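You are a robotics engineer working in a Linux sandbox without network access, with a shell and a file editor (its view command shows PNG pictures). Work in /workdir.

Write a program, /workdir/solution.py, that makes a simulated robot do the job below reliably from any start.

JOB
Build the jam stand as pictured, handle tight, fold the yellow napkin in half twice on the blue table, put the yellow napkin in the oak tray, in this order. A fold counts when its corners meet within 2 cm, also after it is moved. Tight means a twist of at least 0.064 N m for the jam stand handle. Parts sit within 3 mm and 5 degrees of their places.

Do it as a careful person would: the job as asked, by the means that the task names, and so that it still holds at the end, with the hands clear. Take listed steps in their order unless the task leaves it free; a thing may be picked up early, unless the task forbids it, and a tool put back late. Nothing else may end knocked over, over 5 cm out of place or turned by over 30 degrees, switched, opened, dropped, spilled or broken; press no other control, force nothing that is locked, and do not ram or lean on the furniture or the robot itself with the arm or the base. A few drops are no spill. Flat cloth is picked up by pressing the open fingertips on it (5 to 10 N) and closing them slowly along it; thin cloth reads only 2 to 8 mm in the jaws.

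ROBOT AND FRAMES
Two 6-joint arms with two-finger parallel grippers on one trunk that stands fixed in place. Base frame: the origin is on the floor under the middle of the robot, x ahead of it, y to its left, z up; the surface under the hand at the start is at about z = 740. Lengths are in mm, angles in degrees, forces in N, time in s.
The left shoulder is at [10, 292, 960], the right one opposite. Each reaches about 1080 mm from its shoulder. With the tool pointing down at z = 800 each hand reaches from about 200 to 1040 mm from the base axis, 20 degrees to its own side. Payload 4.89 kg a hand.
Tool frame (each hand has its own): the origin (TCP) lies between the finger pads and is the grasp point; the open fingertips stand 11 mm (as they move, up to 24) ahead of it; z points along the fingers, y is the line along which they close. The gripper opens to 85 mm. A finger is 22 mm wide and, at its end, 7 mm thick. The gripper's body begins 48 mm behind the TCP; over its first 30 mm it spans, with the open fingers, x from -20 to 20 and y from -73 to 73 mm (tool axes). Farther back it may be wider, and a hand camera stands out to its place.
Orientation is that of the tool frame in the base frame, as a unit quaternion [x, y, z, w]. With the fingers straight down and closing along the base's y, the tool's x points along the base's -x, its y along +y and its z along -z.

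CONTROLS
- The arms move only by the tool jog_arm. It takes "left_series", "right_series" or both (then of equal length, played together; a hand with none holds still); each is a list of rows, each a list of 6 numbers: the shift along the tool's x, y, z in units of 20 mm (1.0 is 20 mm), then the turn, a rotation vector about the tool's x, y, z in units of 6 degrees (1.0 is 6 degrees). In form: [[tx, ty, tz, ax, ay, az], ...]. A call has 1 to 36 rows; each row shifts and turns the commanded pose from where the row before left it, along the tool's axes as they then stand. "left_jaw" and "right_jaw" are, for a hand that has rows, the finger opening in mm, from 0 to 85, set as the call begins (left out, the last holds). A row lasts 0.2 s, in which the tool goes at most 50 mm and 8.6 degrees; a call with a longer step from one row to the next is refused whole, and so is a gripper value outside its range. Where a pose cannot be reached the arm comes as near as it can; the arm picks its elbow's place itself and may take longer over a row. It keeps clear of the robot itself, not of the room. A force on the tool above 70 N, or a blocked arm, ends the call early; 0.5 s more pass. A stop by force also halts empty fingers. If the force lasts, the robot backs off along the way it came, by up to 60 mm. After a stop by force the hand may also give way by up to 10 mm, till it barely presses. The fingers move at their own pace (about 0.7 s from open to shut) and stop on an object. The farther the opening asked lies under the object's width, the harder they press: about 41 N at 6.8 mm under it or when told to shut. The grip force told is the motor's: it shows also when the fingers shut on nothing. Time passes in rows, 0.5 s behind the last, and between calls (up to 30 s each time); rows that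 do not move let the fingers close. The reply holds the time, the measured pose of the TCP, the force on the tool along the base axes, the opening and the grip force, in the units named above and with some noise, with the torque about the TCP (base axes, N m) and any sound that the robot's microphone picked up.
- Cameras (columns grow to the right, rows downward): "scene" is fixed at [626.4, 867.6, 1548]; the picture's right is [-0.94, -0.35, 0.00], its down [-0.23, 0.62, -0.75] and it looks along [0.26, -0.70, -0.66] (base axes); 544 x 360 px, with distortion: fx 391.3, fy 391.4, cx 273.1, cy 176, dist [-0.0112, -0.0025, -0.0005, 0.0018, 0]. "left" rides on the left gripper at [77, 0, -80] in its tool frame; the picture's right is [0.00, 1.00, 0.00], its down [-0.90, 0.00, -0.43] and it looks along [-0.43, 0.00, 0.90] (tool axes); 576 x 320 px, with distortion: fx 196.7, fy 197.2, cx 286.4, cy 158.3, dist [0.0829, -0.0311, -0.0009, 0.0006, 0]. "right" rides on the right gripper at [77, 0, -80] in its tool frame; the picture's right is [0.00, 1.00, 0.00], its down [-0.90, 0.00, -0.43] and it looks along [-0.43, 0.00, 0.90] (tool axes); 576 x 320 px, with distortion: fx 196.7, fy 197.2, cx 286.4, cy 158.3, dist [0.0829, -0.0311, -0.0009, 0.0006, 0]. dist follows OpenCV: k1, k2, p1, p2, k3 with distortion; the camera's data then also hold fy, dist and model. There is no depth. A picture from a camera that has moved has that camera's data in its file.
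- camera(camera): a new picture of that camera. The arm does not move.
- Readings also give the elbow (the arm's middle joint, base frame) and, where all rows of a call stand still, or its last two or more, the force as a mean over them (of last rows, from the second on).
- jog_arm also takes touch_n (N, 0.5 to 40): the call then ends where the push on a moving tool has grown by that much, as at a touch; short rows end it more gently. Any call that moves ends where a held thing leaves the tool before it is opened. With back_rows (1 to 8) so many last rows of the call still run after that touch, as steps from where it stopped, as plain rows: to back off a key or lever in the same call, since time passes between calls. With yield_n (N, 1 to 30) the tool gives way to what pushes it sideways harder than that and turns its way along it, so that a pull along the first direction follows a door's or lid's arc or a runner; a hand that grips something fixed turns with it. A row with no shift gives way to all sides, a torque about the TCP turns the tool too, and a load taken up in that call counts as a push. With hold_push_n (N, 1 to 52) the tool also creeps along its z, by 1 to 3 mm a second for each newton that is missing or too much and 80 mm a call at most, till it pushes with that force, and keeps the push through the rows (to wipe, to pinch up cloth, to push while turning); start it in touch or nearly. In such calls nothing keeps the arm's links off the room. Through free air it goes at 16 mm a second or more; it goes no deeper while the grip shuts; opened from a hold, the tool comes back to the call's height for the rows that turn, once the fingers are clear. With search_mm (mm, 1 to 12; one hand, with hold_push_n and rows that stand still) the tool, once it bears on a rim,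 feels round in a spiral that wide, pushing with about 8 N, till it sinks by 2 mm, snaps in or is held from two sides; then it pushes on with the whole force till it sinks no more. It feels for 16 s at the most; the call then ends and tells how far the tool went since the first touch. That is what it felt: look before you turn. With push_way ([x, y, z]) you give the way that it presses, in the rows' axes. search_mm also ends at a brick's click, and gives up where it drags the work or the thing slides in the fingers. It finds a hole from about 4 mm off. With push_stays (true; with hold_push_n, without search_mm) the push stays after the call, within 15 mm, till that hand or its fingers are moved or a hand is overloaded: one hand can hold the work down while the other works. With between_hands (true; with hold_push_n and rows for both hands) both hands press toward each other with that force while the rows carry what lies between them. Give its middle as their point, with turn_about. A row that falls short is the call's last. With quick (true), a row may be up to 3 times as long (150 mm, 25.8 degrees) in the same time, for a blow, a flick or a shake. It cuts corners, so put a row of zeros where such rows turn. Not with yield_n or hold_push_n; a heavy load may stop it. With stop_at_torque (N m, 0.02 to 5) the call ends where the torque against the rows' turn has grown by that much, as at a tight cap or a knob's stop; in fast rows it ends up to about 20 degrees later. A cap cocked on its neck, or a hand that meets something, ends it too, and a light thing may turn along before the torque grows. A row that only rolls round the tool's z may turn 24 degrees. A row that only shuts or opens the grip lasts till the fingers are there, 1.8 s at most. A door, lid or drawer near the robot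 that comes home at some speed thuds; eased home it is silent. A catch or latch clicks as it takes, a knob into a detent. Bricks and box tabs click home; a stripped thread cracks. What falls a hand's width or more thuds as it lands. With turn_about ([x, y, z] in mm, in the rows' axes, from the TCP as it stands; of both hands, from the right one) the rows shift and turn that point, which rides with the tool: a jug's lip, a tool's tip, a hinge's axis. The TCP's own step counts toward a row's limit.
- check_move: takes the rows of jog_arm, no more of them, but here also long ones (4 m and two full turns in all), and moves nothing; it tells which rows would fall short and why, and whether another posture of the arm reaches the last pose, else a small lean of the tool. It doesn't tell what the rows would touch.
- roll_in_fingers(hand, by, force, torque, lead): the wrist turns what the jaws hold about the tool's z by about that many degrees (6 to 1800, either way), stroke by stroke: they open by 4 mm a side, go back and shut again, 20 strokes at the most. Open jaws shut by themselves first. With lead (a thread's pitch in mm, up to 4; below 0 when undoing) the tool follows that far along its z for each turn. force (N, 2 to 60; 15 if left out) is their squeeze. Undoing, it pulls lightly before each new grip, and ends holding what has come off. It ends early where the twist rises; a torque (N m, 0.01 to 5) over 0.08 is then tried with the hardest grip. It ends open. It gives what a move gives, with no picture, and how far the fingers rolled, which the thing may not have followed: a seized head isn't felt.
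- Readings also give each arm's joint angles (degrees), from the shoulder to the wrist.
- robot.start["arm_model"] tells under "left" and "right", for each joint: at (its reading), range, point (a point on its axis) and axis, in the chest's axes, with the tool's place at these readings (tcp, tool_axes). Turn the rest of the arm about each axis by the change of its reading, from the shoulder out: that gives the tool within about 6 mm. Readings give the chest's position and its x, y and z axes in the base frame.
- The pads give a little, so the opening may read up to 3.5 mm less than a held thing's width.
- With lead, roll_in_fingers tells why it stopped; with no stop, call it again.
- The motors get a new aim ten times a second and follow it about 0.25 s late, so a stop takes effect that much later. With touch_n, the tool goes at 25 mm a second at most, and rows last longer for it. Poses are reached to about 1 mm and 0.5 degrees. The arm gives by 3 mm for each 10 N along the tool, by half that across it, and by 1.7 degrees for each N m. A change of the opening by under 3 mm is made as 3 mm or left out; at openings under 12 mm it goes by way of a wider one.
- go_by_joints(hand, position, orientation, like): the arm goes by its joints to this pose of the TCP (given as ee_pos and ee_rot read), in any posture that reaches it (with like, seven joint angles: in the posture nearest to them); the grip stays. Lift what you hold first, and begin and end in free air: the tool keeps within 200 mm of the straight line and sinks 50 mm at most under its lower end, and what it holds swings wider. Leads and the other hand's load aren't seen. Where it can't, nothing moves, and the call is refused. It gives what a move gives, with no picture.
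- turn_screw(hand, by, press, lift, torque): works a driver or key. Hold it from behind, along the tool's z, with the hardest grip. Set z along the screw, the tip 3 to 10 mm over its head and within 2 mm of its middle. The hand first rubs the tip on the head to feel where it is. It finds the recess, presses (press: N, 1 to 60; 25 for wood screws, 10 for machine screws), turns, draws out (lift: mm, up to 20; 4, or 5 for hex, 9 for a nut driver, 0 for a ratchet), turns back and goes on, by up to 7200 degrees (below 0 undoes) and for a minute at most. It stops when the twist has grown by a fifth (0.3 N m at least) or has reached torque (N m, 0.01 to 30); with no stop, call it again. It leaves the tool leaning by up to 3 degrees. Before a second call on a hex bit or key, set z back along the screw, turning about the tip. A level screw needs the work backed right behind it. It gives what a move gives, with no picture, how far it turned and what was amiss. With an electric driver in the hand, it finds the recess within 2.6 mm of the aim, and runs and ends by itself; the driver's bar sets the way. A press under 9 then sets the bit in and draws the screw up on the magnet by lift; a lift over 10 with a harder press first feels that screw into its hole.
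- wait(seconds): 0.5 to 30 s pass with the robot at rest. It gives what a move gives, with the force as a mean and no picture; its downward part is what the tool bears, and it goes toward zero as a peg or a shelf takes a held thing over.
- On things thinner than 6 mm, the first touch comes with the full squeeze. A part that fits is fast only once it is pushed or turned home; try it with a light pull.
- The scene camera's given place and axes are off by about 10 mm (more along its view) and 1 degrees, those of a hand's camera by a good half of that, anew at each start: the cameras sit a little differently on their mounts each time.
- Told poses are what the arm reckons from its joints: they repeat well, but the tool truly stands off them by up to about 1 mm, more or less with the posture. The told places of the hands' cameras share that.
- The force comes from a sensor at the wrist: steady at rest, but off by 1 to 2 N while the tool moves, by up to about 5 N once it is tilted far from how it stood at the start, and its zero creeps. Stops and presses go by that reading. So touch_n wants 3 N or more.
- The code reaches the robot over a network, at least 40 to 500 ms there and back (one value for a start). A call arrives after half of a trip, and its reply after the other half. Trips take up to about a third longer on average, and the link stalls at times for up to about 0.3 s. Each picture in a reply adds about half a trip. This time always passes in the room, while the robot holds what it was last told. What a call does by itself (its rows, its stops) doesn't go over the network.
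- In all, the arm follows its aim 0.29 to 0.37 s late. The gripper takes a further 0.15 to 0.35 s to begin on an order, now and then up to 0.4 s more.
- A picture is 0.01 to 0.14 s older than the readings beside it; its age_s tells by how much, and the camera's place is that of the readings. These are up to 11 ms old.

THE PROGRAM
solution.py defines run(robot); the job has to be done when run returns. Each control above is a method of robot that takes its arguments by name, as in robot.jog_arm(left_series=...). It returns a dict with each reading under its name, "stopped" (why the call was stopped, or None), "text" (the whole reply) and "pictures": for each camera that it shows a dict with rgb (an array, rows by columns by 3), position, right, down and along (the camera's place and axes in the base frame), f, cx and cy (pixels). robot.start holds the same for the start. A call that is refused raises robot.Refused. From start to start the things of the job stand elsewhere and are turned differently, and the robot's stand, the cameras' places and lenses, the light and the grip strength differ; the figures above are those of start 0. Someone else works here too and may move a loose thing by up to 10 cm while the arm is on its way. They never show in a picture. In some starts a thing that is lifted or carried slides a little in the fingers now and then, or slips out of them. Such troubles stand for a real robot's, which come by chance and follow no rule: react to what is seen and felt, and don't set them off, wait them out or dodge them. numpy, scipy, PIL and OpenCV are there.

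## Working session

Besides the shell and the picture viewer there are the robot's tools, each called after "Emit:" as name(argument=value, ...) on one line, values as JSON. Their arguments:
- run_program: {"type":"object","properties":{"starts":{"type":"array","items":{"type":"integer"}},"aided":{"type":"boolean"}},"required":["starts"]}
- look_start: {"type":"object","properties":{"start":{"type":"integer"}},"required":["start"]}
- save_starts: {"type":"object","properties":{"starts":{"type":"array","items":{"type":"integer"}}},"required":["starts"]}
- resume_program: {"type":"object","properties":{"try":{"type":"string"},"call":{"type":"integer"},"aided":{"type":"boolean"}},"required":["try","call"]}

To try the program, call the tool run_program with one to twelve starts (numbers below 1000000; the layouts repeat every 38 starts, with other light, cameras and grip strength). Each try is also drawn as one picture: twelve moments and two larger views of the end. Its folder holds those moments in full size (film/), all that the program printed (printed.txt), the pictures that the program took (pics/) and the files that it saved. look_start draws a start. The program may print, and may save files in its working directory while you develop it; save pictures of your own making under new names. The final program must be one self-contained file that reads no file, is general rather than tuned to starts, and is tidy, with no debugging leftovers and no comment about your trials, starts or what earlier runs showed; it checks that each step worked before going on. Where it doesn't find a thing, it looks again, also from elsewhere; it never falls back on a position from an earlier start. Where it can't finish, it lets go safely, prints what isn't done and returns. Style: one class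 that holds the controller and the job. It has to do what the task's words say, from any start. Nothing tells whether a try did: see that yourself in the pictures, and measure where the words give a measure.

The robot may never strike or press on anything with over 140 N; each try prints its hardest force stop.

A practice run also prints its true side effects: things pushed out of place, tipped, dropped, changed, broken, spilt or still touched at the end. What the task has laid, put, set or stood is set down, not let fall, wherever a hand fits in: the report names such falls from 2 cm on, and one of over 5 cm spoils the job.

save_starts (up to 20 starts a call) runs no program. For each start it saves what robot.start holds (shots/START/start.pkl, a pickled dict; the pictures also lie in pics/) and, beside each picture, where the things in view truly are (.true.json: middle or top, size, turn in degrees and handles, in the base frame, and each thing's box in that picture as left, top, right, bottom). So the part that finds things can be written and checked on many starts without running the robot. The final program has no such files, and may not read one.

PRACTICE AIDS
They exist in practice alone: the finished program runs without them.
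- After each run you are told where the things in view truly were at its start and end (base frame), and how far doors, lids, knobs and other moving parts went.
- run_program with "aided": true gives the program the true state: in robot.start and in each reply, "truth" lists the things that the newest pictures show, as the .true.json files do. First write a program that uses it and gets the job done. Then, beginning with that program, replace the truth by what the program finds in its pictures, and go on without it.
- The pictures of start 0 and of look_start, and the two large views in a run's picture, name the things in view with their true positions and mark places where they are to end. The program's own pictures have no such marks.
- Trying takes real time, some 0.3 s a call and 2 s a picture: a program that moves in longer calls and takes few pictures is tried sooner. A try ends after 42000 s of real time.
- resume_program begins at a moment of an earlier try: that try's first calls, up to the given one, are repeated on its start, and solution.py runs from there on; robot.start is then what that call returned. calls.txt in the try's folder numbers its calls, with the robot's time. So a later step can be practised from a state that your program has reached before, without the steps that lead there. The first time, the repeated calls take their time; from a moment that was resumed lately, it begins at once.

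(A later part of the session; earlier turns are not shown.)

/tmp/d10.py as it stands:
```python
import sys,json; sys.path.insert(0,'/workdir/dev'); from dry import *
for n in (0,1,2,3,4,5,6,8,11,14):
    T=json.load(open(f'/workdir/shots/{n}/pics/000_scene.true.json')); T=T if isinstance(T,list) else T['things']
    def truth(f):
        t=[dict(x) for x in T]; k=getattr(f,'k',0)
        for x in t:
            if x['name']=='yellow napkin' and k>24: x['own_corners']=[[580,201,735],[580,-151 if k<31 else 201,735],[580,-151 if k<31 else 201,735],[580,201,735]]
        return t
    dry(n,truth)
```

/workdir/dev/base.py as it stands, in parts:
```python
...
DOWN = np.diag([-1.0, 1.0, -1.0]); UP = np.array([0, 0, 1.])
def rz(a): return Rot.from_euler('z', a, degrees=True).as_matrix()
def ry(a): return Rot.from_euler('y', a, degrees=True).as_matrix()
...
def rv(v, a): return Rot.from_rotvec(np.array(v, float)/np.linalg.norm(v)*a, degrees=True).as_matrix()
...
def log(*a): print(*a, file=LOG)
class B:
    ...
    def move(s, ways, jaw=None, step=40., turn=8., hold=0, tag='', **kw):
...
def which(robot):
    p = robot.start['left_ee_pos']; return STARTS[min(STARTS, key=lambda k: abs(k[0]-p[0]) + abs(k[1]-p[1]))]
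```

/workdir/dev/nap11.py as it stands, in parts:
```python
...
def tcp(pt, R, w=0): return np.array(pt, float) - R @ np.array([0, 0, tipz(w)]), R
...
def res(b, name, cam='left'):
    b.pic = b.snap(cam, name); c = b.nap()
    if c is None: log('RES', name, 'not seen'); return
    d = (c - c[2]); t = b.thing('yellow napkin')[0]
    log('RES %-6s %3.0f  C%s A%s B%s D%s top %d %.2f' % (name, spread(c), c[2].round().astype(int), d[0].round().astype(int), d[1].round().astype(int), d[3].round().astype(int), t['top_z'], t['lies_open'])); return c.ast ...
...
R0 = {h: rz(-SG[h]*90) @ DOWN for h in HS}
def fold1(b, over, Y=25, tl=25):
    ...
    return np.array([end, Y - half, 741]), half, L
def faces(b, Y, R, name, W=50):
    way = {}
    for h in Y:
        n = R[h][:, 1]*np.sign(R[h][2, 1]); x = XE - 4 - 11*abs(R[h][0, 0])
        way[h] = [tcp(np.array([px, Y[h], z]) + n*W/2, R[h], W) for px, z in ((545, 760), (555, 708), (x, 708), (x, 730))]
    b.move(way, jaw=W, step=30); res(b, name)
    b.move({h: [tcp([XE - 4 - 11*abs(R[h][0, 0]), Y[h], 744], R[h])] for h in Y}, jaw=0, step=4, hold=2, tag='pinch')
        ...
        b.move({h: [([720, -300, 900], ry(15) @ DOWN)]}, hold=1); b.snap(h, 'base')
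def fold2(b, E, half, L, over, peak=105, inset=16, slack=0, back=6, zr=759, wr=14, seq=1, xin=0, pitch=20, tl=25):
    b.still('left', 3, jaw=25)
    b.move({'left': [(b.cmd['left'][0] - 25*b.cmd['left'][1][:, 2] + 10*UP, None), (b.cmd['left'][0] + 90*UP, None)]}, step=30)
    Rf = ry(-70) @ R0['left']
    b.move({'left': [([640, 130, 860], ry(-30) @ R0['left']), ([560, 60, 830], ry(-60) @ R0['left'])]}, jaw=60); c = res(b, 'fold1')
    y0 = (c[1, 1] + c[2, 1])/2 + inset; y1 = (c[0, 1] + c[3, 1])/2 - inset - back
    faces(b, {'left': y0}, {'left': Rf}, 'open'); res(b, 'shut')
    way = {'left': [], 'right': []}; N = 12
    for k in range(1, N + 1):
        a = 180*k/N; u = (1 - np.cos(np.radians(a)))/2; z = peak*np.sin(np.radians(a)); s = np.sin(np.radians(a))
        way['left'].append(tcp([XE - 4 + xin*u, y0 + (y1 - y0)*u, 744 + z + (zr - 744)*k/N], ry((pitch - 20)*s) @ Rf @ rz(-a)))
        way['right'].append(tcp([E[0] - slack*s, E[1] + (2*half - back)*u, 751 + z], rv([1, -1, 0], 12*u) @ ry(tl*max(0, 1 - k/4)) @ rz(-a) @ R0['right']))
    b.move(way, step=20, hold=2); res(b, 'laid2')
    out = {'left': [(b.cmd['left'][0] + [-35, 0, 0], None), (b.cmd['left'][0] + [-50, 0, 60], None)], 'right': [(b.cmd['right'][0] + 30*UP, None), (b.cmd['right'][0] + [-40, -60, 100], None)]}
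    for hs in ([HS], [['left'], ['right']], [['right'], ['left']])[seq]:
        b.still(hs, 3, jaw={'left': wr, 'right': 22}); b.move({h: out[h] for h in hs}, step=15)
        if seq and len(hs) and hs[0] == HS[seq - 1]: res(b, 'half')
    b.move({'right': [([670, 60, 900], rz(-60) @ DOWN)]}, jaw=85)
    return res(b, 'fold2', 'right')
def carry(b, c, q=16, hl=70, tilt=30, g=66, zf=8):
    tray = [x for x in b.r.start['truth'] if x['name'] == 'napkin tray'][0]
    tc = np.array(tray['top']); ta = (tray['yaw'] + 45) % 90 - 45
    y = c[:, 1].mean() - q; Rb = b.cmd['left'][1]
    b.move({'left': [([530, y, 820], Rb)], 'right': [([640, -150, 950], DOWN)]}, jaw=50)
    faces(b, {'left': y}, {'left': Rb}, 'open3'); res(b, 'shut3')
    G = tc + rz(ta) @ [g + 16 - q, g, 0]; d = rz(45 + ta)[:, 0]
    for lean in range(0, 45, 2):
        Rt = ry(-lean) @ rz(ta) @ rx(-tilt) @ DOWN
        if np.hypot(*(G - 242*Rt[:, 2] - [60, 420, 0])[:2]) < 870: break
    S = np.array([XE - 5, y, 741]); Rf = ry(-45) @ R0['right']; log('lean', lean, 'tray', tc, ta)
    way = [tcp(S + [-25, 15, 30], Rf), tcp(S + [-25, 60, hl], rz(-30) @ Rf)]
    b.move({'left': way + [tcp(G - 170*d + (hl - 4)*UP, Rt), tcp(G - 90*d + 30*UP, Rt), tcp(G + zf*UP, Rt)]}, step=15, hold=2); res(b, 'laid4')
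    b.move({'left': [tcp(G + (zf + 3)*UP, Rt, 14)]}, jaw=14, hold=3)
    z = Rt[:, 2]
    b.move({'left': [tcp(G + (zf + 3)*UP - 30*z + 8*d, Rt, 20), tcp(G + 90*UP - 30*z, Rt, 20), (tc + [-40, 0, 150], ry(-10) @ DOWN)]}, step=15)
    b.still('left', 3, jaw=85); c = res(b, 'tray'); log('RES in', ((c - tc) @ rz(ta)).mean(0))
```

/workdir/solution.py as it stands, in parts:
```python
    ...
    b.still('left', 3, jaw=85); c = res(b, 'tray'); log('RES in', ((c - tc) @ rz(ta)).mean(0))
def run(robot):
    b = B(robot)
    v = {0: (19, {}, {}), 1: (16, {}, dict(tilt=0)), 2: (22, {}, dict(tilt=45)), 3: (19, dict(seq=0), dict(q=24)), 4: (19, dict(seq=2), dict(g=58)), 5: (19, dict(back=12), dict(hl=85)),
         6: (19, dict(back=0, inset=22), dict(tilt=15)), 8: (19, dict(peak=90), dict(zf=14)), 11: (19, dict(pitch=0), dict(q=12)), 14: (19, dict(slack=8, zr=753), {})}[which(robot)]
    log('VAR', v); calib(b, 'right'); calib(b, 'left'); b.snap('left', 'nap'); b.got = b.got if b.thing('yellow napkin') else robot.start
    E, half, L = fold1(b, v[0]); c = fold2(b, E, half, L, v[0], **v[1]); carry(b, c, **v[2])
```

View /workdir/view/a.png

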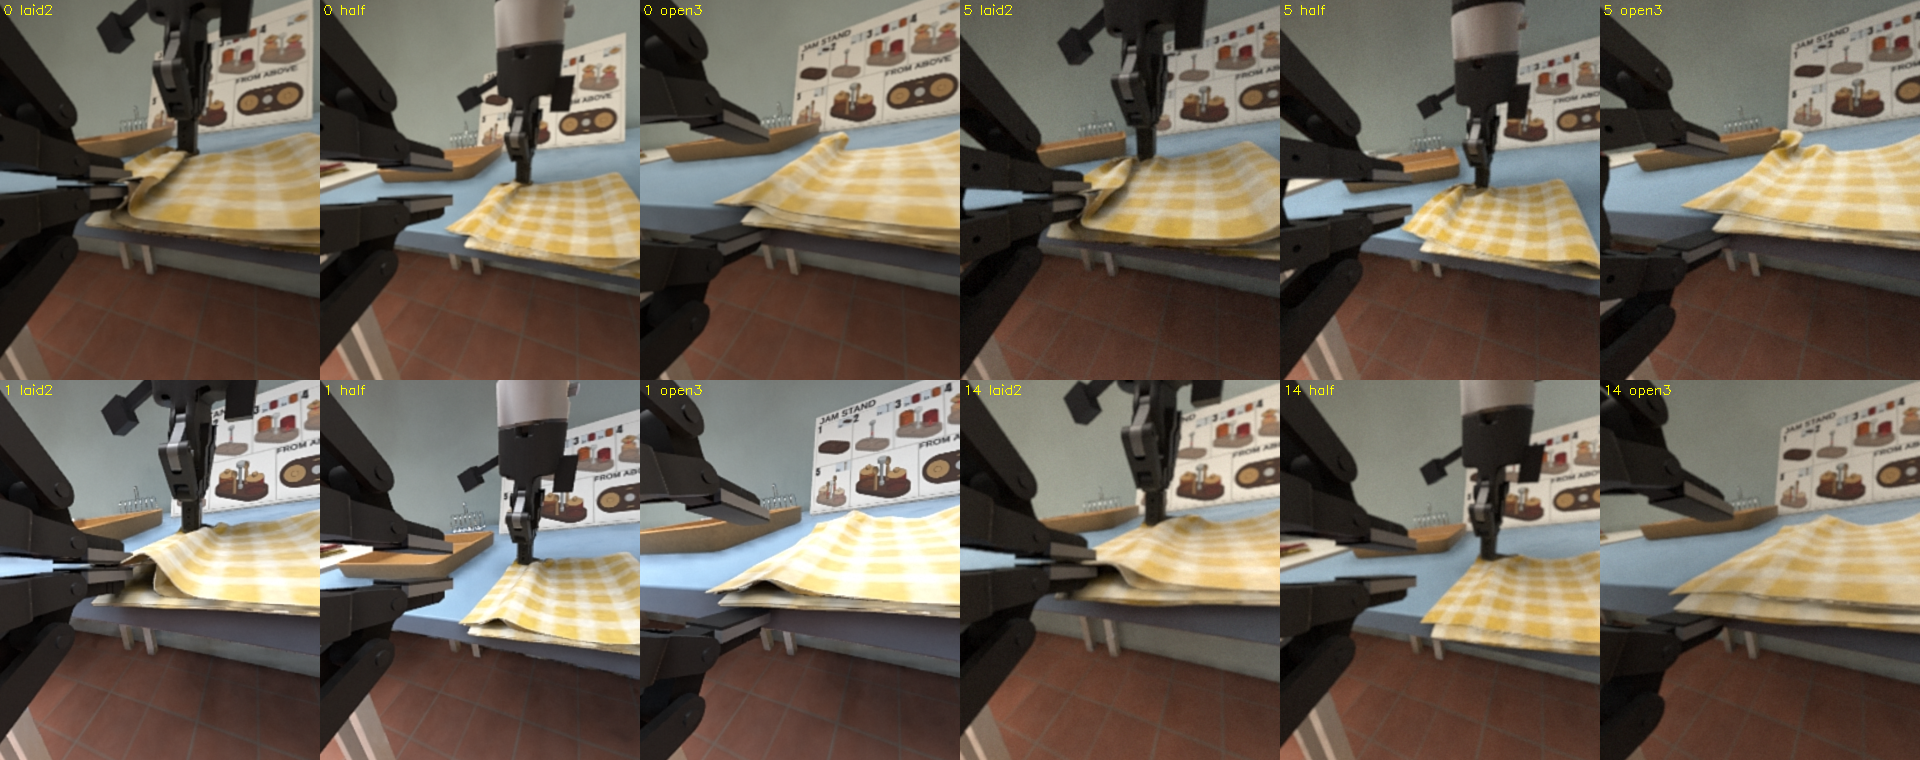

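```bash
cd /workdir
python3 - <<'E'
s=open('dev/nap11.py').read()
s=s.replace("peak=105, inset=16, slack=0, back=6, zr=759, wr=14, seq=1, xin=0, pitch=20, tl=25","peak=100, inset=16, slack=6, back=8, zr=756, wr=14, seq=1, xin=0, pitch=20, tl=25, slope=.7")
a=s.index("    way = {'left': [], 'right': []}; N = 12"); b=s.index("    b.move(way, step=20, hold=2); res(b, 'laid2')")
s=s[:a]+'''    way = {'left': [], 'right': []}; N = 16
    for k in range(1, N + 1):
        a = 180*k/N; u = .5*k/N + .25*(1 - np.cos(np.radians(a))); s = np.sin(np.radians(a))
        z = min(peak*2*np.sqrt(u*(1 - u)) if u < .5 else peak, slope*(1 - u)*(y1 - y0))
        way['left'].append(tcp([XE - 4 + xin*u, y0 + (y1 - y0)*u, 744 + z + (zr - 744)*u], ry((pitch - 20)*s) @ Rf @ rz(-a)))
        way['right'].append(tcp([E[0] - slack*min(1, k/3), E[1] + (2*half - back)*u, 751 + z], rv([1, -1, 0], 12*u) @ ry(tl*max(0, 1 - k/5)) @ rz(-a) @ R0['right']))
'''+s[b:]
s=s.replace("def faces(b, Y, R, name, W=50):","def faces(b, Y, R, name, W=62):").replace("(555, 708), (x, 708), (x, 730)","(560, 719), (x, 719), (x, 728)")
s=s.replace("q=16, hl=70, tilt=30, g=66, zf=8","q=16, hl=70, tilt=0, g=66, zf=8")
s=s.replace("[([670, 60, 900], rz(-60) @ DOWN)]}, jaw=85)","[([690, 70, 900], ry(10) @ DOWN)]}, jaw=85)")
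open('dev/nap12.py','w').write(s)
open('dev/e12.py','w').write('''def run(robot):
    b = B(robot)
    v = {0: (17, dict(back=0), {}), 1: (17, dict(back=8), {}), 2: (17, dict(back=16), {}), 3: (17, dict(back=24), {}), 4: (17, dict(slope=.5, back=0), {}), 5: (17, dict(slope=.5, back=8), {}),
         6: (17, dict(slope=.5, back=16), {}), 7: (17, dict(slope=.9, back=16), {}), 8: (17, dict(seq=0), {}), 9: (17, dict(seq=2), {}), 11: (17, dict(zr=751, back=12), {}), 14: (17, dict(slack=12), {})}[which(robot)]
    log('VAR', v); E, half, L = fold1(b, v[0]); c = fold2(b, E, half, L, v[0], **v[1]); carry(b, c, **v[2])
''')
E
cat dev/base.py dev/nap12.py dev/e12.py > solution.py
sed -i 's/k>24/k>5/; s/k<31/k<14/g; s/for n in (.*):/for n in (0,2,5,7,9,14):/' /tmp/d10.py; python3 /tmp/d10.py
```

```text
0 time 73.2
2 time 73.0
5 time 73.2
7 time 73.0
9 time 73.2
14 time 73.8
```

Emit:
run_program(starts=[0,1,2,3,4,5,6,7,8,9,11,14], aided=true)

```text
start 0: the program ran to its end; ended at 85 s after 35 calls; force stops 0; side effects: none; picture: runs/018_start0/film.png
truly, at the start (base frame, mm): jam stand base middle [686.0, -294.0, 755.0], turned -94.0 degrees; marmalade pot middle [827.0, -198.0, 770.0], turned -97.0 degrees; jam pot lid middle [920.0, -272.0, 754.0], turned -82.0 degrees; raspberry jam pot middle [796.0, -308.0, 770.0], turned -99.0 degrees; jam pot lid middle [918.0, -349.0, 754.0], turned -91.0 degrees; jam spoon middle [822.0, -463.0, 804.0], turned -94.0 degrees; jam spoon middle [874.0, -467.0, 804.0], turned -94.0 degrees; jam stand handle middle [1033.0, -222.0, 751.0], turned -166.0 degrees; yellow napkin middle [835.0, 25.0, 741.0], its own corners [[637.0, 177.0, 741.0], [679.0, -172.0, 741.0], [1034.0, -129.0, 741.0], [991.0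, 221.0, 741.0]], 99% lying open; blue table top [960.0, 20.0, 740.0], turned -90.0 degrees; napkin tray top [903.0, 428.0, 745.0], turned -87.0 degrees; spoon block middle [848.0, -465.0, 751.0], turned -94.0 degrees
truly, at the end (base frame, mm): jam stand base middle [686.0, -294.0, 755.0], turned -94.0 degrees; marmalade pot middle [827.0, -198.0, 770.0], turned -97.0 degrees; jam pot lid middle [920.0, -272.0, 754.0], turned -82.0 degrees; raspberry jam pot middle [796.0, -308.0, 770.0], turned -99.0 degrees; jam pot lid middle [918.0, -349.0, 754.0], turned -91.0 degrees; jam spoon middle [822.0, -463.0, 804.0], turned -94.0 degrees; jam spoon middle [874.0, -467.0, 804.0], turned -94.0 degrees; jam stand handle middle [1033.0, -222.0, 751.0], turned -166.0 degrees; yellow napkin middle [799.0, 403.0, 767.0], its own corners [[959.0, 499.0, 747.0], [796.0, 413.0, 746.0], [807.0, 400.0, 746.0], [775.0, 438.0, 741.0]], 25% lying open; blue table top [960.0, 20.0, 740.0], turned -90.0 degrees; napkin tray top [903.0, 428.0, 745.0], turned -87.0 degrees; oak tray middle [903.0, 428.0, 757.0], turned -87.0 degrees; leaflet middle [1162.0, 207.0, 873.0], turned -92.0 degrees; toast rack middle [1210.0, 520.0, 800.0], turned -78.0 degrees; spoon block middle [848.0, -465.0, 751.0], turned -94.0 degrees

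start 1: the program ran to its end; ended at 82 s after 35 calls; force stops 0; side effects: none; picture: runs/018_start1/film.png
truly, at the start (base frame, mm): jam stand base middle [704.0, -285.0, 755.0], turned -93.0 degrees; marmalade pot middle [822.0, -205.0, 770.0], turned -96.0 degrees; jam pot lid middle [928.0, -221.0, 754.0], turned -99.0 degrees; raspberry jam pot middle [800.0, -281.0, 770.0], turned -88.0 degrees; jam pot lid middle [888.0, -361.0, 754.0], turned -81.0 degrees; jam spoon middle [851.0, -464.0, 804.0], turned -98.0 degrees; jam spoon middle [903.0, -471.0, 804.0], turned -98.0 degrees; jam stand handle middle [1040.0, -272.0, 751.0], turned -144.0 degrees; yellow napkin middle [835.0, 25.0, 741.0], its own corners [[637.0, 177.0, 741.0], [679.0, -172.0, 741.0], [1034.0, -129.0, 741.0], [991.0, 221.0, 741.0]], 99% lying open; blue table top [960.0, 20.0, 740.0], turned -90.0 degrees; napkin tray top [812.0, 425.0, 745.0], turned -91.0 degrees
truly, at the end (base frame, mm): jam stand base middle [704.0, -285.0, 755.0], turned -93.0 degrees; marmalade pot middle [822.0, -205.0, 770.0], turned -96.0 degrees; jam pot lid middle [928.0, -221.0, 754.0], turned -99.0 degrees; raspberry jam pot middle [800.0, -281.0, 770.0], turned -88.0 degrees; jam pot lid middle [888.0, -361.0, 754.0], turned -81.0 degrees; jam spoon middle [851.0, -464.0, 804.0], turned -98.0 degrees; jam spoon middle [903.0, -471.0, 804.0], turned -98.0 degrees; jam stand handle middle [1040.0, -272.0, 751.0], turned -144.0 degrees; yellow napkin middle [807.0, 436.0, 747.0], its own corners [[900.0, 519.0, 747.0], [890.0, 518.0, 748.0], [891.0, 518.0, 749.0], [900.0, 518.0, 746.0]], 26% lying open; blue table top [960.0, 20.0, 740.0], turned -90.0 degrees; napkin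 tray top [812.0, 425.0, 745.0], turned -91.0 degrees; oak tray middle [812.0, 425.0, 757.0], turned -91.0 degrees; spoon block middle [877.0, -468.0, 751.0], turned -98.0 degrees

start 2: the program ran to its end; ended at 84 s after 35 calls; force stops 0; side effects: none; picture: runs/018_start2/film.png
truly, at the start (base frame, mm): jam stand base middle [679.0, -274.0, 755.0], turned -85.0 degrees; marmalade pot middle [789.0, -224.0, 770.0], turned -117.0 degrees; jam pot lid middle [887.0, -236.0, 754.0], turned -77.0 degrees; raspberry jam pot middle [793.0, -317.0, 770.0], turned -100.0 degrees; jam pot lid middle [891.0, -385.0, 754.0], turned -96.0 degrees; jam spoon middle [757.0, -424.0, 804.0], turned -90.0 degrees; jam spoon middle [809.0, -424.0, 804.0], turned -90.0 degrees; jam stand handle middle [1080.0, -227.0, 751.0], turned -142.0 degrees; yellow napkin middle [835.0, 25.0, 741.0], its own corners [[637.0, 177.0, 741.0], [679.0, -172.0, 741.0], [1034.0, -129.0, 741.0], [991.0, 221.0, 741.0]], 99% lying open; blue table top [960.0, 20.0, 740.0], turned -90.0 degrees; napkin tray top [921.0, 396.0, 745.0], turned -102.0 degrees; oak tray middle [921.0, 396.0, 757.0], turned -102.0 degrees; spoon block middle [783.0, -424.0, 751.0], turned -90.0 degrees
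truly, at the end (base frame, mm): jam stand base middle [679.0, -274.0, 755.0], turned -85.0 degrees; marmalade pot middle [789.0, -224.0, 770.0], turned -117.0 degrees; jam pot lid middle [887.0, -236.0, 754.0], turned -77.0 degrees; raspberry jam pot middle [793.0, -317.0, 770.0], turned -100.0 degrees; jam pot lid middle [891.0, -385.0, 754.0], turned -96.0 degrees; jam spoon middle [757.0, -424.0, 804.0], turned -90.0 degrees; jam spoon middle [809.0, -424.0, 804.0], turned -90.0 degrees; jam stand handle middle [1080.0, -227.0, 751.0], turned -142.0 degrees; yellow napkin middle [930.0, 406.0, 748.0], its own corners [[1035.0, 469.0, 747.0], [1023.0, 469.0, 748.0], [1021.0, 471.0, 751.0], [1037.0, 469.0, 746.0]], 26% lying open; blue table top [960.0, 20.0, 740.0], turned -90.0 degrees; napkin tray top [921.0, 396.0, 745.0], turned -102.0 degrees; oak tray middle [921.0, 396.0, 757.0], turned -102.0 degrees; spoon block middle [783.0, -424.0, 751.0], turned -90.0 degrees; toast rack middle [1210.0, 520.0, 800.0], turned -78.0 degrees; leaflet middle [1196.0, 99.0, 873.0], turned -91.0 degrees

start 3: the program ran to its end; ended at 79 s after 35 calls; force stops 0; side effects: none; picture: runs/018_start3/film.png
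truly, at the start (base frame, mm): jam stand base middle [684.0, -273.0, 755.0], turned -89.0 degrees; marmalade pot middle [793.0, -251.0, 770.0], turned -86.0 degrees; jam pot lid middle [913.0, -189.0, 754.0], turned -73.0 degrees; raspberry jam pot middle [804.0, -328.0, 770.0], turned -84.0 degrees; jam pot lid middle [835.0, -411.0, 754.0], turned -102.0 degrees; jam spoon middle [703.0, -433.0, 804.0], turned -91.0 degrees; jam spoon middle [755.0, -433.0, 804.0], turned -91.0 degrees; jam stand handle middle [1019.0, -276.0, 751.0], turned 164.0 degrees; yellow napkin middle [835.0, 25.0, 741.0], its own corners [[637.0, 177.0, 741.0], [679.0, -172.0, 741.0], [1034.0, -129.0, 741.0], [991.0, 221.0, 741.0]], 99% lying open; blue table top [960.0, 20.0, 740.0], turned -90.0 degrees; napkin tray top [939.0, 374.0, 745.0], turned -91.0 degrees; spoon block middle [729.0, -433.0, 751.0], turned -91.0 degrees; oak tray middle [939.0, 374.0, 757.0], turned -91.0 degrees
truly, at the end (base frame, mm): jam stand base middle [684.0, -273.0, 755.0], turned -89.0 degrees; marmalade pot middle [793.0, -251.0, 770.0], turned -86.0 degrees; jam pot lid middle [913.0, -189.0, 754.0], turned -73.0 degrees; raspberry jam pot middle [804.0, -328.0, 770.0], turned -84.0 degrees; jam pot lid middle [835.0, -411.0, 754.0], turned -102.0 degrees; jam spoon middle [703.0, -433.0, 804.0], turned -91.0 degrees; jam spoon middle [755.0, -433.0, 804.0], turned -91.0 degrees; jam stand handle middle [1019.0, -276.0, 751.0], turned 164.0 degrees; yellow napkin middle [942.0, 382.0, 748.0], its own corners [[1036.0, 469.0, 746.0], [1011.0, 467.0, 749.0], [1012.0, 466.0, 753.0], [1035.0, 472.0, 746.0]], 27% lying open; blue table top [960.0, 20.0, 740.0], turned -90.0 degrees; napkin tray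 top [939.0, 374.0, 745.0], turned -91.0 degrees; oak tray middle [939.0, 374.0, 757.0], turned -91.0 degrees; spoon block middle [729.0, -433.0, 751.0], turned -91.0 degrees; toast rack middle [1210.0, 520.0, 800.0], turned -78.0 degrees; leaflet middle [1202.0, 169.0, 873.0], turned -91.0 degrees

start 4: the program ran to its end; ended at 85 s after 35 calls; force stops 0; side effects: none; picture: runs/018_start4/film.png
truly, at the start (base frame, mm): jam stand base middle [682.0, -297.0, 755.0], turned -92.0 degrees; marmalade pot middle [806.0, -239.0, 770.0], turned -96.0 degrees; jam pot lid middle [882.0, -289.0, 754.0], turned -87.0 degrees; raspberry jam pot middle [808.0, -329.0, 770.0], turned -89.0 degrees; jam pot lid middle [963.0, -352.0, 754.0], turned -106.0 degrees; jam spoon middle [852.0, -455.0, 804.0], turned -90.0 degrees; jam spoon middle [904.0, -455.0, 804.0], turned -90.0 degrees; jam stand handle middle [955.0, -234.0, 751.0], turned -169.0 degrees; yellow napkin middle [835.0, 25.0, 741.0], its own corners [[637.0, 177.0, 741.0], [679.0, -172.0, 741.0], [1034.0, -129.0, 741.0], [991.0, 221.0, 741.0]], 99% lying open; blue table top [960.0, 20.0, 740.0], turned -90.0 degrees; napkin tray top [763.0, 411.0, 745.0], turned -86.0 degrees; spoon block middle [878.0, -455.0, 751.0], turned -90.0 degrees; oak tray middle [763.0, 411.0, 757.0], turned -86.0 degrees
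truly, at the end (base frame, mm): jam stand base middle [682.0, -297.0, 755.0], turned -92.0 degrees; marmalade pot middle [806.0, -239.0, 770.0], turned -96.0 degrees; jam pot lid middle [882.0, -289.0, 754.0], turned -87.0 degrees; raspberry jam pot middle [808.0, -329.0, 770.0], turned -89.0 degrees; jam pot lid middle [963.0, -352.0, 754.0], turned -106.0 degrees; jam spoon middle [852.0, -455.0, 804.0], turned -90.0 degrees; jam spoon middle [904.0, -455.0, 804.0], turned -90.0 degrees; jam stand handle middle [955.0, -234.0, 751.0], turned -169.0 degrees; yellow napkin middle [758.0, 424.0, 747.0], its own corners [[842.0, 511.0, 747.0], [840.0, 510.0, 748.0], [839.0, 511.0, 748.0], [842.0, 512.0, 746.0]], 25% lying open; blue table top [960.0, 20.0, 740.0], turned -90.0 degrees; napkin tray top [763.0, 411.0, 745.0], turned -86.0 degrees; oak tray middle [763.0, 411.0, 757.0], turned -86.0 degrees; spoon block middle [878.0, -455.0, 751.0], turned -90.0 degrees

start 5: the program ran to its end; ended at 96 s after 35 calls; force stops 0; side effects: none; picture: runs/018_start5/film.png
truly, at the start (base frame, mm): jam stand base middle [687.0, -299.0, 755.0], turned -86.0 degrees; marmalade pot middle [802.0, -210.0, 770.0], turned -85.0 degrees; jam pot lid middle [884.0, -252.0, 754.0], turned -100.0 degrees; raspberry jam pot middle [806.0, -311.0, 770.0], turned -87.0 degrees; jam pot lid middle [926.0, -402.0, 754.0], turned -114.0 degrees; jam spoon middle [739.0, -436.0, 804.0], turned -93.0 degrees; jam spoon middle [790.0, -438.0, 804.0], turned -93.0 degrees; jam stand handle middle [1002.0, -214.0, 751.0], turned -139.0 degrees; yellow napkin middle [835.0, 25.0, 741.0], its own corners [[637.0, 177.0, 741.0], [679.0, -172.0, 741.0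], [1034.0, -129.0, 741.0], [991.0, 221.0, 741.0]], 99% lying open; blue table top [960.0, 20.0, 740.0], turned -90.0 degrees; napkin tray top [890.0, 406.0, 745.0], turned -66.0 degrees; spoon block middle [765.0, -437.0, 751.0], turned -93.0 degrees
truly, at the end (base frame, mm): jam stand base middle [687.0, -299.0, 755.0], turned -86.0 degrees; marmalade pot middle [802.0, -210.0, 770.0], turned -85.0 degrees; jam pot lid middle [884.0, -252.0, 754.0], turned -100.0 degrees; raspberry jam pot middle [806.0, -311.0, 770.0], turned -87.0 degrees; jam pot lid middle [926.0, -402.0, 754.0], turned -114.0 degrees; jam spoon middle [739.0, -436.0, 804.0], turned -93.0 degrees; jam spoon middle [790.0, -438.0, 804.0], turned -93.0 degrees; jam stand handle middle [1002.0, -214.0, 751.0], turned -139.0 degrees; yellow napkin middle [883.0, 416.0, 748.0], its own corners [[929.0, 530.0, 747.0], [924.0, 524.0, 748.0], [922.0, 524.0, 749.0], [930.0, 530.0, 746.0]], 26% lying open; blue table top [960.0, 20.0, 740.0], turned -90.0 degrees; napkin tray top [890.0, 406.0, 745.0], turned -66.0 degrees; oak tray middle [890.0, 406.0, 757.0], turned -66.0 degrees; spoon block middle [765.0, -437.0, 751.0], turned -93.0 degrees; toast rack middle [1210.0, 520.0, 800.0], turned -78.0 degrees

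start 6: the program ran to its end; ended at 89 s after 35 calls; force stops 0; side effects: none; picture: runs/018_start6/film.png
truly, at the start (base frame, mm): jam stand base middle [672.0, -300.0, 755.0], turned -87.0 degrees; marmalade pot middle [865.0, -198.0, 770.0], turned -96.0 degrees; jam pot lid middle [889.0, -283.0, 754.0], turned -86.0 degrees; raspberry jam pot middle [804.0, -333.0, 770.0], turned -88.0 degrees; jam pot lid middle [920.0, -392.0, 754.0], turned -95.0 degrees; jam spoon middle [791.0, -435.0, 804.0], turned -95.0 degrees; jam spoon middle [843.0, -440.0, 804.0], turned -95.0 degrees; jam stand handle middle [978.0, -275.0, 751.0], turned -163.0 degrees; yellow napkin middle [835.0, 25.0, 741.0], its own corners [[637.0, 177.0, 741.0], [679.0, -172.0, 741.0], [1034.0, -129.0, 741.0], [991.0, 221.0, 741.0]], 99% lying open; blue table top [960.0, 20.0, 740.0], turned -90.0 degrees; napkin tray top [904.0, 417.0, 745.0], turned -74.0 degrees; spoon block middle [817.0, -438.0, 751.0], turned -95.0 degrees
truly, at the end (base frame, mm): jam stand base middle [672.0, -300.0, 755.0], turned -87.0 degrees; marmalade pot middle [865.0, -198.0, 770.0], turned -96.0 degrees; jam pot lid middle [889.0, -283.0, 754.0], turned -86.0 degrees; raspberry jam pot middle [804.0, -333.0, 770.0], turned -88.0 degrees; jam pot lid middle [920.0, -392.0, 754.0], turned -95.0 degrees; jam spoon middle [791.0, -435.0, 804.0], turned -95.0 degrees; jam spoon middle [843.0, -440.0, 804.0], turned -95.0 degrees; jam stand handle middle [978.0, -275.0, 751.0], turned -163.0 degrees; yellow napkin middle [895.0, 428.0, 748.0], its own corners [[967.0, 535.0, 747.0], [947.0, 527.0, 748.0], [946.0, 525.0, 750.0], [967.0, 535.0, 746.0]], 26% lying open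; blue table top [960.0, 20.0, 740.0], turned -90.0 degrees; napkin tray top [904.0, 417.0, 745.0], turned -74.0 degrees; oak tray middle [904.0, 417.0, 757.0], turned -74.0 degrees; toast rack middle [1210.0, 520.0, 800.0], turned -78.0 degrees; spoon block middle [817.0, -438.0, 751.0], turned -95.0 degrees

start 7: the program ran to its end; ended at 79 s after 35 calls; force stops 0; side effects: none; picture: runs/018_start7/film.png
truly, at the start (base frame, mm): jam stand base middle [695.0, -276.0, 755.0], turned -92.0 degrees; marmalade pot middle [866.0, -183.0, 770.0], turned -91.0 degrees; jam pot lid middle [887.0, -259.0, 754.0], turned -92.0 degrees; raspberry jam pot middle [802.0, -283.0, 770.0], turned -86.0 degrees; jam pot lid middle [903.0, -359.0, 754.0], turned -64.0 degrees; jam spoon middle [720.0, -414.0, 804.0], turned -99.0 degrees; jam spoon middle [771.0, -422.0, 804.0], turned -99.0 degrees; jam stand handle middle [1006.0, -234.0, 751.0], turned 177.0 degrees; yellow napkin middle [835.0, 25.0, 741.0], its own corners [[637.0, 177.0, 741.0], [679.0, -172.0, 741.0], [1034.0, -129.0, 741.0], [991.0, 221.0, 741.0]], 99% lying open; blue table top [960.0, 20.0, 740.0], turned -90.0 degrees; napkin tray top [881.0, 395.0, 745.0], turned -89.0 degrees; spoon block middle [745.0, -418.0, 751.0], turned -99.0 degrees
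truly, at the end (base frame, mm): jam stand base middle [695.0, -276.0, 755.0], turned -92.0 degrees; marmalade pot middle [866.0, -183.0, 770.0], turned -91.0 degrees; jam pot lid middle [887.0, -259.0, 754.0], turned -92.0 degrees; raspberry jam pot middle [802.0, -283.0, 770.0], turned -86.0 degrees; jam pot lid middle [903.0, -359.0, 754.0], turned -64.0 degrees; jam spoon middle [720.0, -414.0, 804.0], turned -99.0 degrees; jam spoon middle [771.0, -422.0, 804.0], turned -99.0 degrees; jam stand handle middle [1006.0, -234.0, 751.0], turned 177.0 degrees; yellow napkin middle [874.0, 410.0, 748.0], its own corners [[970.0, 492.0, 747.0], [955.0, 490.0, 748.0], [953.0, 490.0, 749.0], [971.0, 492.0, 746.0]], 26% lying open; blue table top [960.0, 20.0, 740.0], turned -90.0 degrees; napkin tray top [881.0, 395.0, 745.0], turned -89.0 degrees; oak tray middle [881.0, 395.0, 757.0], turned -89.0 degrees; spoon block middle [745.0, -418.0, 751.0], turned -99.0 degrees; leaflet middle [1193.0, 205.0, 873.0], turned -93.0 degrees; toast rack middle [1210.0, 520.0, 800.0], turned -78.0 degrees

start 8: the program ran to its end; ended at 81 s after 32 calls; force stops 0; side effects: none; picture: runs/018_start8/film.png
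truly, at the start (base frame, mm): jam stand base middle [673.0, -339.0, 755.0], turned -94.0 degrees; marmalade pot middle [803.0, -200.0, 770.0], turned -80.0 degrees; jam pot lid middle [854.0, -296.0, 754.0], turned -84.0 degrees; raspberry jam pot middle [774.0, -337.0, 770.0], turned -84.0 degrees; jam pot lid middle [942.0, -409.0, 754.0], turned -97.0 degrees; jam spoon middle [779.0, -446.0, 804.0], turned -89.0 degrees; jam spoon middle [831.0, -445.0, 804.0], turned -89.0 degrees; jam stand handle middle [963.0, -209.0, 751.0], turned 178.0 degrees; yellow napkin middle [835.0, 25.0, 741.0], its own corners [[637.0, 177.0, 741.0], [679.0, -172.0, 741.0], [1034.0, -129.0, 741.0], [991.0, 221.0, 741.0]], 99% lying open; blue table top [960.0, 20.0, 740.0], turned -90.0 degrees; napkin tray top [955.0, 385.0, 745.0], turned -91.0 degrees; spoon block middle [805.0, -446.0, 751.0], turned -89.0 degrees
truly, at the end (base frame, mm): jam stand base middle [673.0, -339.0, 755.0], turned -94.0 degrees; marmalade pot middle [803.0, -200.0, 770.0], turned -80.0 degrees; jam pot lid middle [854.0, -296.0, 754.0], turned -84.0 degrees; raspberry jam pot middle [774.0, -337.0, 770.0], turned -84.0 degrees; jam pot lid middle [942.0, -409.0, 754.0], turned -97.0 degrees; jam spoon middle [779.0, -446.0, 804.0], turned -89.0 degrees; jam spoon middle [831.0, -445.0, 804.0], turned -89.0 degrees; jam stand handle middle [963.0, -209.0, 751.0], turned 178.0 degrees; yellow napkin middle [959.0, 396.0, 748.0], its own corners [[1046.0, 481.0, 747.0], [1036.0, 479.0, 749.0], [1036.0, 480.0, 751.0], [1046.0, 481.0, 746.0]], 25% lying open; blue table top [960.0, 20.0, 740.0], turned -90.0 degrees; napkin tray top [955.0, 385.0, 745.0], turned -91.0 degrees; oak tray middle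 [955.0, 385.0, 757.0], turned -91.0 degrees; toast rack middle [1210.0, 520.0, 800.0], turned -78.0 degrees; leaflet middle [1204.0, 140.0, 873.0], turned -90.0 degrees; spoon block middle [805.0, -446.0, 751.0], turned -89.0 degrees

start 9: the program ran to its end; ended at 82 s after 35 calls; force stops 0; side effects: none; picture: runs/018_start9/film.png
truly, at the start (base frame, mm): jam stand base middle [688.0, -317.0, 755.0], turned -90.0 degrees; marmalade pot middle [800.0, -236.0, 770.0], turned -76.0 degrees; jam pot lid middle [909.0, -254.0, 754.0], turned -107.0 degrees; raspberry jam pot middle [785.0, -315.0, 770.0], turned -88.0 degrees; jam pot lid middle [960.0, -398.0, 754.0], turned -76.0 degrees; jam spoon middle [840.0, -456.0, 804.0], turned -66.0 degrees; jam spoon middle [887.0, -434.0, 804.0], turned -66.0 degrees; jam stand handle middle [999.0, -230.0, 751.0], turned 164.0 degrees; yellow napkin middle [835.0, 25.0, 741.0], its own corners [[637.0, 177.0, 741.0], [679.0, -172.0, 741.0], [1034.0, -129.0, 741.0], [991.0, 221.0, 741.0]], 99% lying open; blue table top [960.0, 20.0, 740.0], turned -90.0 degrees; napkin tray top [879.0, 431.0, 745.0], turned -68.0 degrees; oak tray middle [879.0, 431.0, 757.0], turned -68.0 degrees
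truly, at the end (base frame, mm): jam stand base middle [688.0, -317.0, 755.0], turned -90.0 degrees; marmalade pot middle [800.0, -236.0, 770.0], turned -76.0 degrees; jam pot lid middle [909.0, -254.0, 754.0], turned -107.0 degrees; raspberry jam pot middle [785.0, -315.0, 770.0], turned -88.0 degrees; jam pot lid middle [960.0, -398.0, 754.0], turned -76.0 degrees; jam spoon middle [840.0, -456.0, 804.0], turned -66.0 degrees; jam spoon middle [887.0, -434.0, 804.0], turned -66.0 degrees; jam stand handle middle [999.0, -230.0, 751.0], turned 164.0 degrees; yellow napkin middle [871.0, 441.0, 747.0], its own corners [[926.0, 551.0, 747.0], [917.0, 547.0, 748.0], [918.0, 548.0, 749.0], [925.0, 552.0, 746.0]], 26% lying open; blue table top [960.0, 20.0, 740.0], turned -90.0 degrees; napkin tray top [879.0, 431.0, 745.0], turned -68.0 degrees; oak tray middle [879.0, 431.0, 757.0], turned -68.0 degrees; toast rack middle [1210.0, 520.0, 800.0], turned -78.0 degrees; spoon block middle [863.0, -445.0, 751.0], turned -66.0 degrees

start 11: the program ran to its end; ended at 81 s after 35 calls; force stops 0; side effects: none; picture: runs/018_start11/film.png
truly, at the start (base frame, mm): jam stand base middle [690.0, -272.0, 755.0], turned -93.0 degrees; marmalade pot middle [802.0, -249.0, 770.0], turned -91.0 degrees; jam pot lid middle [879.0, -261.0, 754.0], turned -98.0 degrees; raspberry jam pot middle [794.0, -324.0, 770.0], turned -94.0 degrees; jam pot lid middle [919.0, -349.0, 754.0], turned -99.0 degrees; jam spoon middle [717.0, -423.0, 804.0], turned -80.0 degrees; jam spoon middle [768.0, -414.0, 804.0], turned -80.0 degrees; jam stand handle middle [952.0, -220.0, 751.0], turned -175.0 degrees; yellow napkin middle [835.0, 25.0, 741.0],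 its own corners [[637.0, 177.0, 741.0], [679.0, -172.0, 741.0], [1034.0, -129.0, 741.0], [991.0, 221.0, 741.0]], 99% lying open; blue table top [960.0, 20.0, 740.0], turned -90.0 degrees; napkin tray top [847.0, 379.0, 745.0], turned -83.0 degrees; spoon block middle [743.0, -419.0, 751.0], turned -80.0 degrees; oak tray middle [847.0, 379.0, 757.0], turned -83.0 degrees
truly, at the end (base frame, mm): jam stand base middle [661.0, -312.0, 755.0], turned -92.0 degrees; marmalade pot middle [802.0, -249.0, 770.0], turned -91.0 degrees; jam pot lid middle [879.0, -261.0, 754.0], turned -98.0 degrees; raspberry jam pot middle [794.0, -324.0, 770.0], turned -94.0 degrees; jam pot lid middle [919.0, -349.0, 754.0], turned -99.0 degrees; jam spoon middle [717.0, -423.0, 804.0], turned -80.0 degrees; jam spoon middle [768.0, -414.0, 804.0], turned -80.0 degrees; jam stand handle middle [952.0, -220.0, 751.0], turned -175.0 degrees; yellow napkin middle [838.0, 398.0, 748.0], its own corners [[918.0, 492.0, 747.0], [921.0, 477.0, 748.0], [925.0, 469.0, 749.0], [919.0, 492.0, 746.0]], 26% lying open; blue table top [960.0, 20.0, 740.0], turned -90.0 degrees; napkin tray top [847.0, 379.0, 745.0], turned -83.0 degrees; oak tray middle [847.0, 379.0, 757.0], turned -83.0 degrees; spoon block middle [743.0, -419.0, 751.0], turned -80.0 degrees; toast rack middle [1210.0, 520.0, 800.0], turned -78.0 degrees

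start 14: the program ran to its end; ended at 89 s after 35 calls; force stops 0; side effects: none; picture: runs/018_start14/film.png
truly, at the start (base frame, mm): jam stand base middle [679.0, -344.0, 755.0], turned -82.0 degrees; marmalade pot middle [793.0, -217.0, 770.0], turned -98.0 degrees; jam pot lid middle [948.0, -251.0, 754.0], turned -58.0 degrees; raspberry jam pot middle [788.0, -316.0, 770.0], turned -92.0 degrees; jam pot lid middle [950.0, -341.0, 754.0], turned -105.0 degrees; jam spoon middle [873.0, -445.0, 804.0], turned -107.0 degrees; jam spoon middle [922.0, -460.0, 804.0], turned -107.0 degrees; jam stand handle middle [1070.0, -228.0, 751.0], turned -163.0 degrees; yellow napkin middle [835.0, 25.0, 741.0], its own corners [[637.0, 177.0, 741.0], [679.0, -172.0, 741.0], [1034.0, -129.0, 741.0], [991.0, 221.0, 741.0]], 99% lying open; blue table top [960.0, 20.0, 740.0], turned -90.0 degrees; napkin tray top [941.0, 431.0, 745.0], turned -82.0 degrees
truly, at the end (base frame, mm): jam stand base middle [679.0, -344.0, 755.0], turned -82.0 degrees; marmalade pot middle [793.0, -217.0, 770.0], turned -98.0 degrees; jam pot lid middle [948.0, -251.0, 754.0], turned -58.0 degrees; raspberry jam pot middle [788.0, -316.0, 770.0], turned -92.0 degrees; jam pot lid middle [950.0, -341.0, 754.0], turned -105.0 degrees; jam spoon middle [873.0, -445.0, 804.0], turned -107.0 degrees; jam spoon middle [922.0, -460.0, 804.0], turned -107.0 degrees; jam stand handle middle [1070.0, -228.0, 751.0], turned -163.0 degrees; yellow napkin middle [939.0, 442.0, 747.0], its own corners [[1013.0, 540.0, 747.0], [1003.0, 538.0, 748.0], [1002.0, 538.0, 751.0], [1015.0, 540.0, 746.0]], 26% lying open; blue table top [960.0, 20.0, 740.0], turned -90.0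 degrees; napkin tray top [941.0, 431.0, 745.0], turned -82.0 degrees; oak tray middle [941.0, 431.0, 757.0], turned -82.0 degrees; toast rack middle [1210.0, 520.0, 800.0], turned -78.0 degrees; leaflet middle [1204.0, 140.0, 873.0], turned -90.0 degrees; spoon block middle [897.0, -453.0, 751.0], turned -107.0 degrees
```

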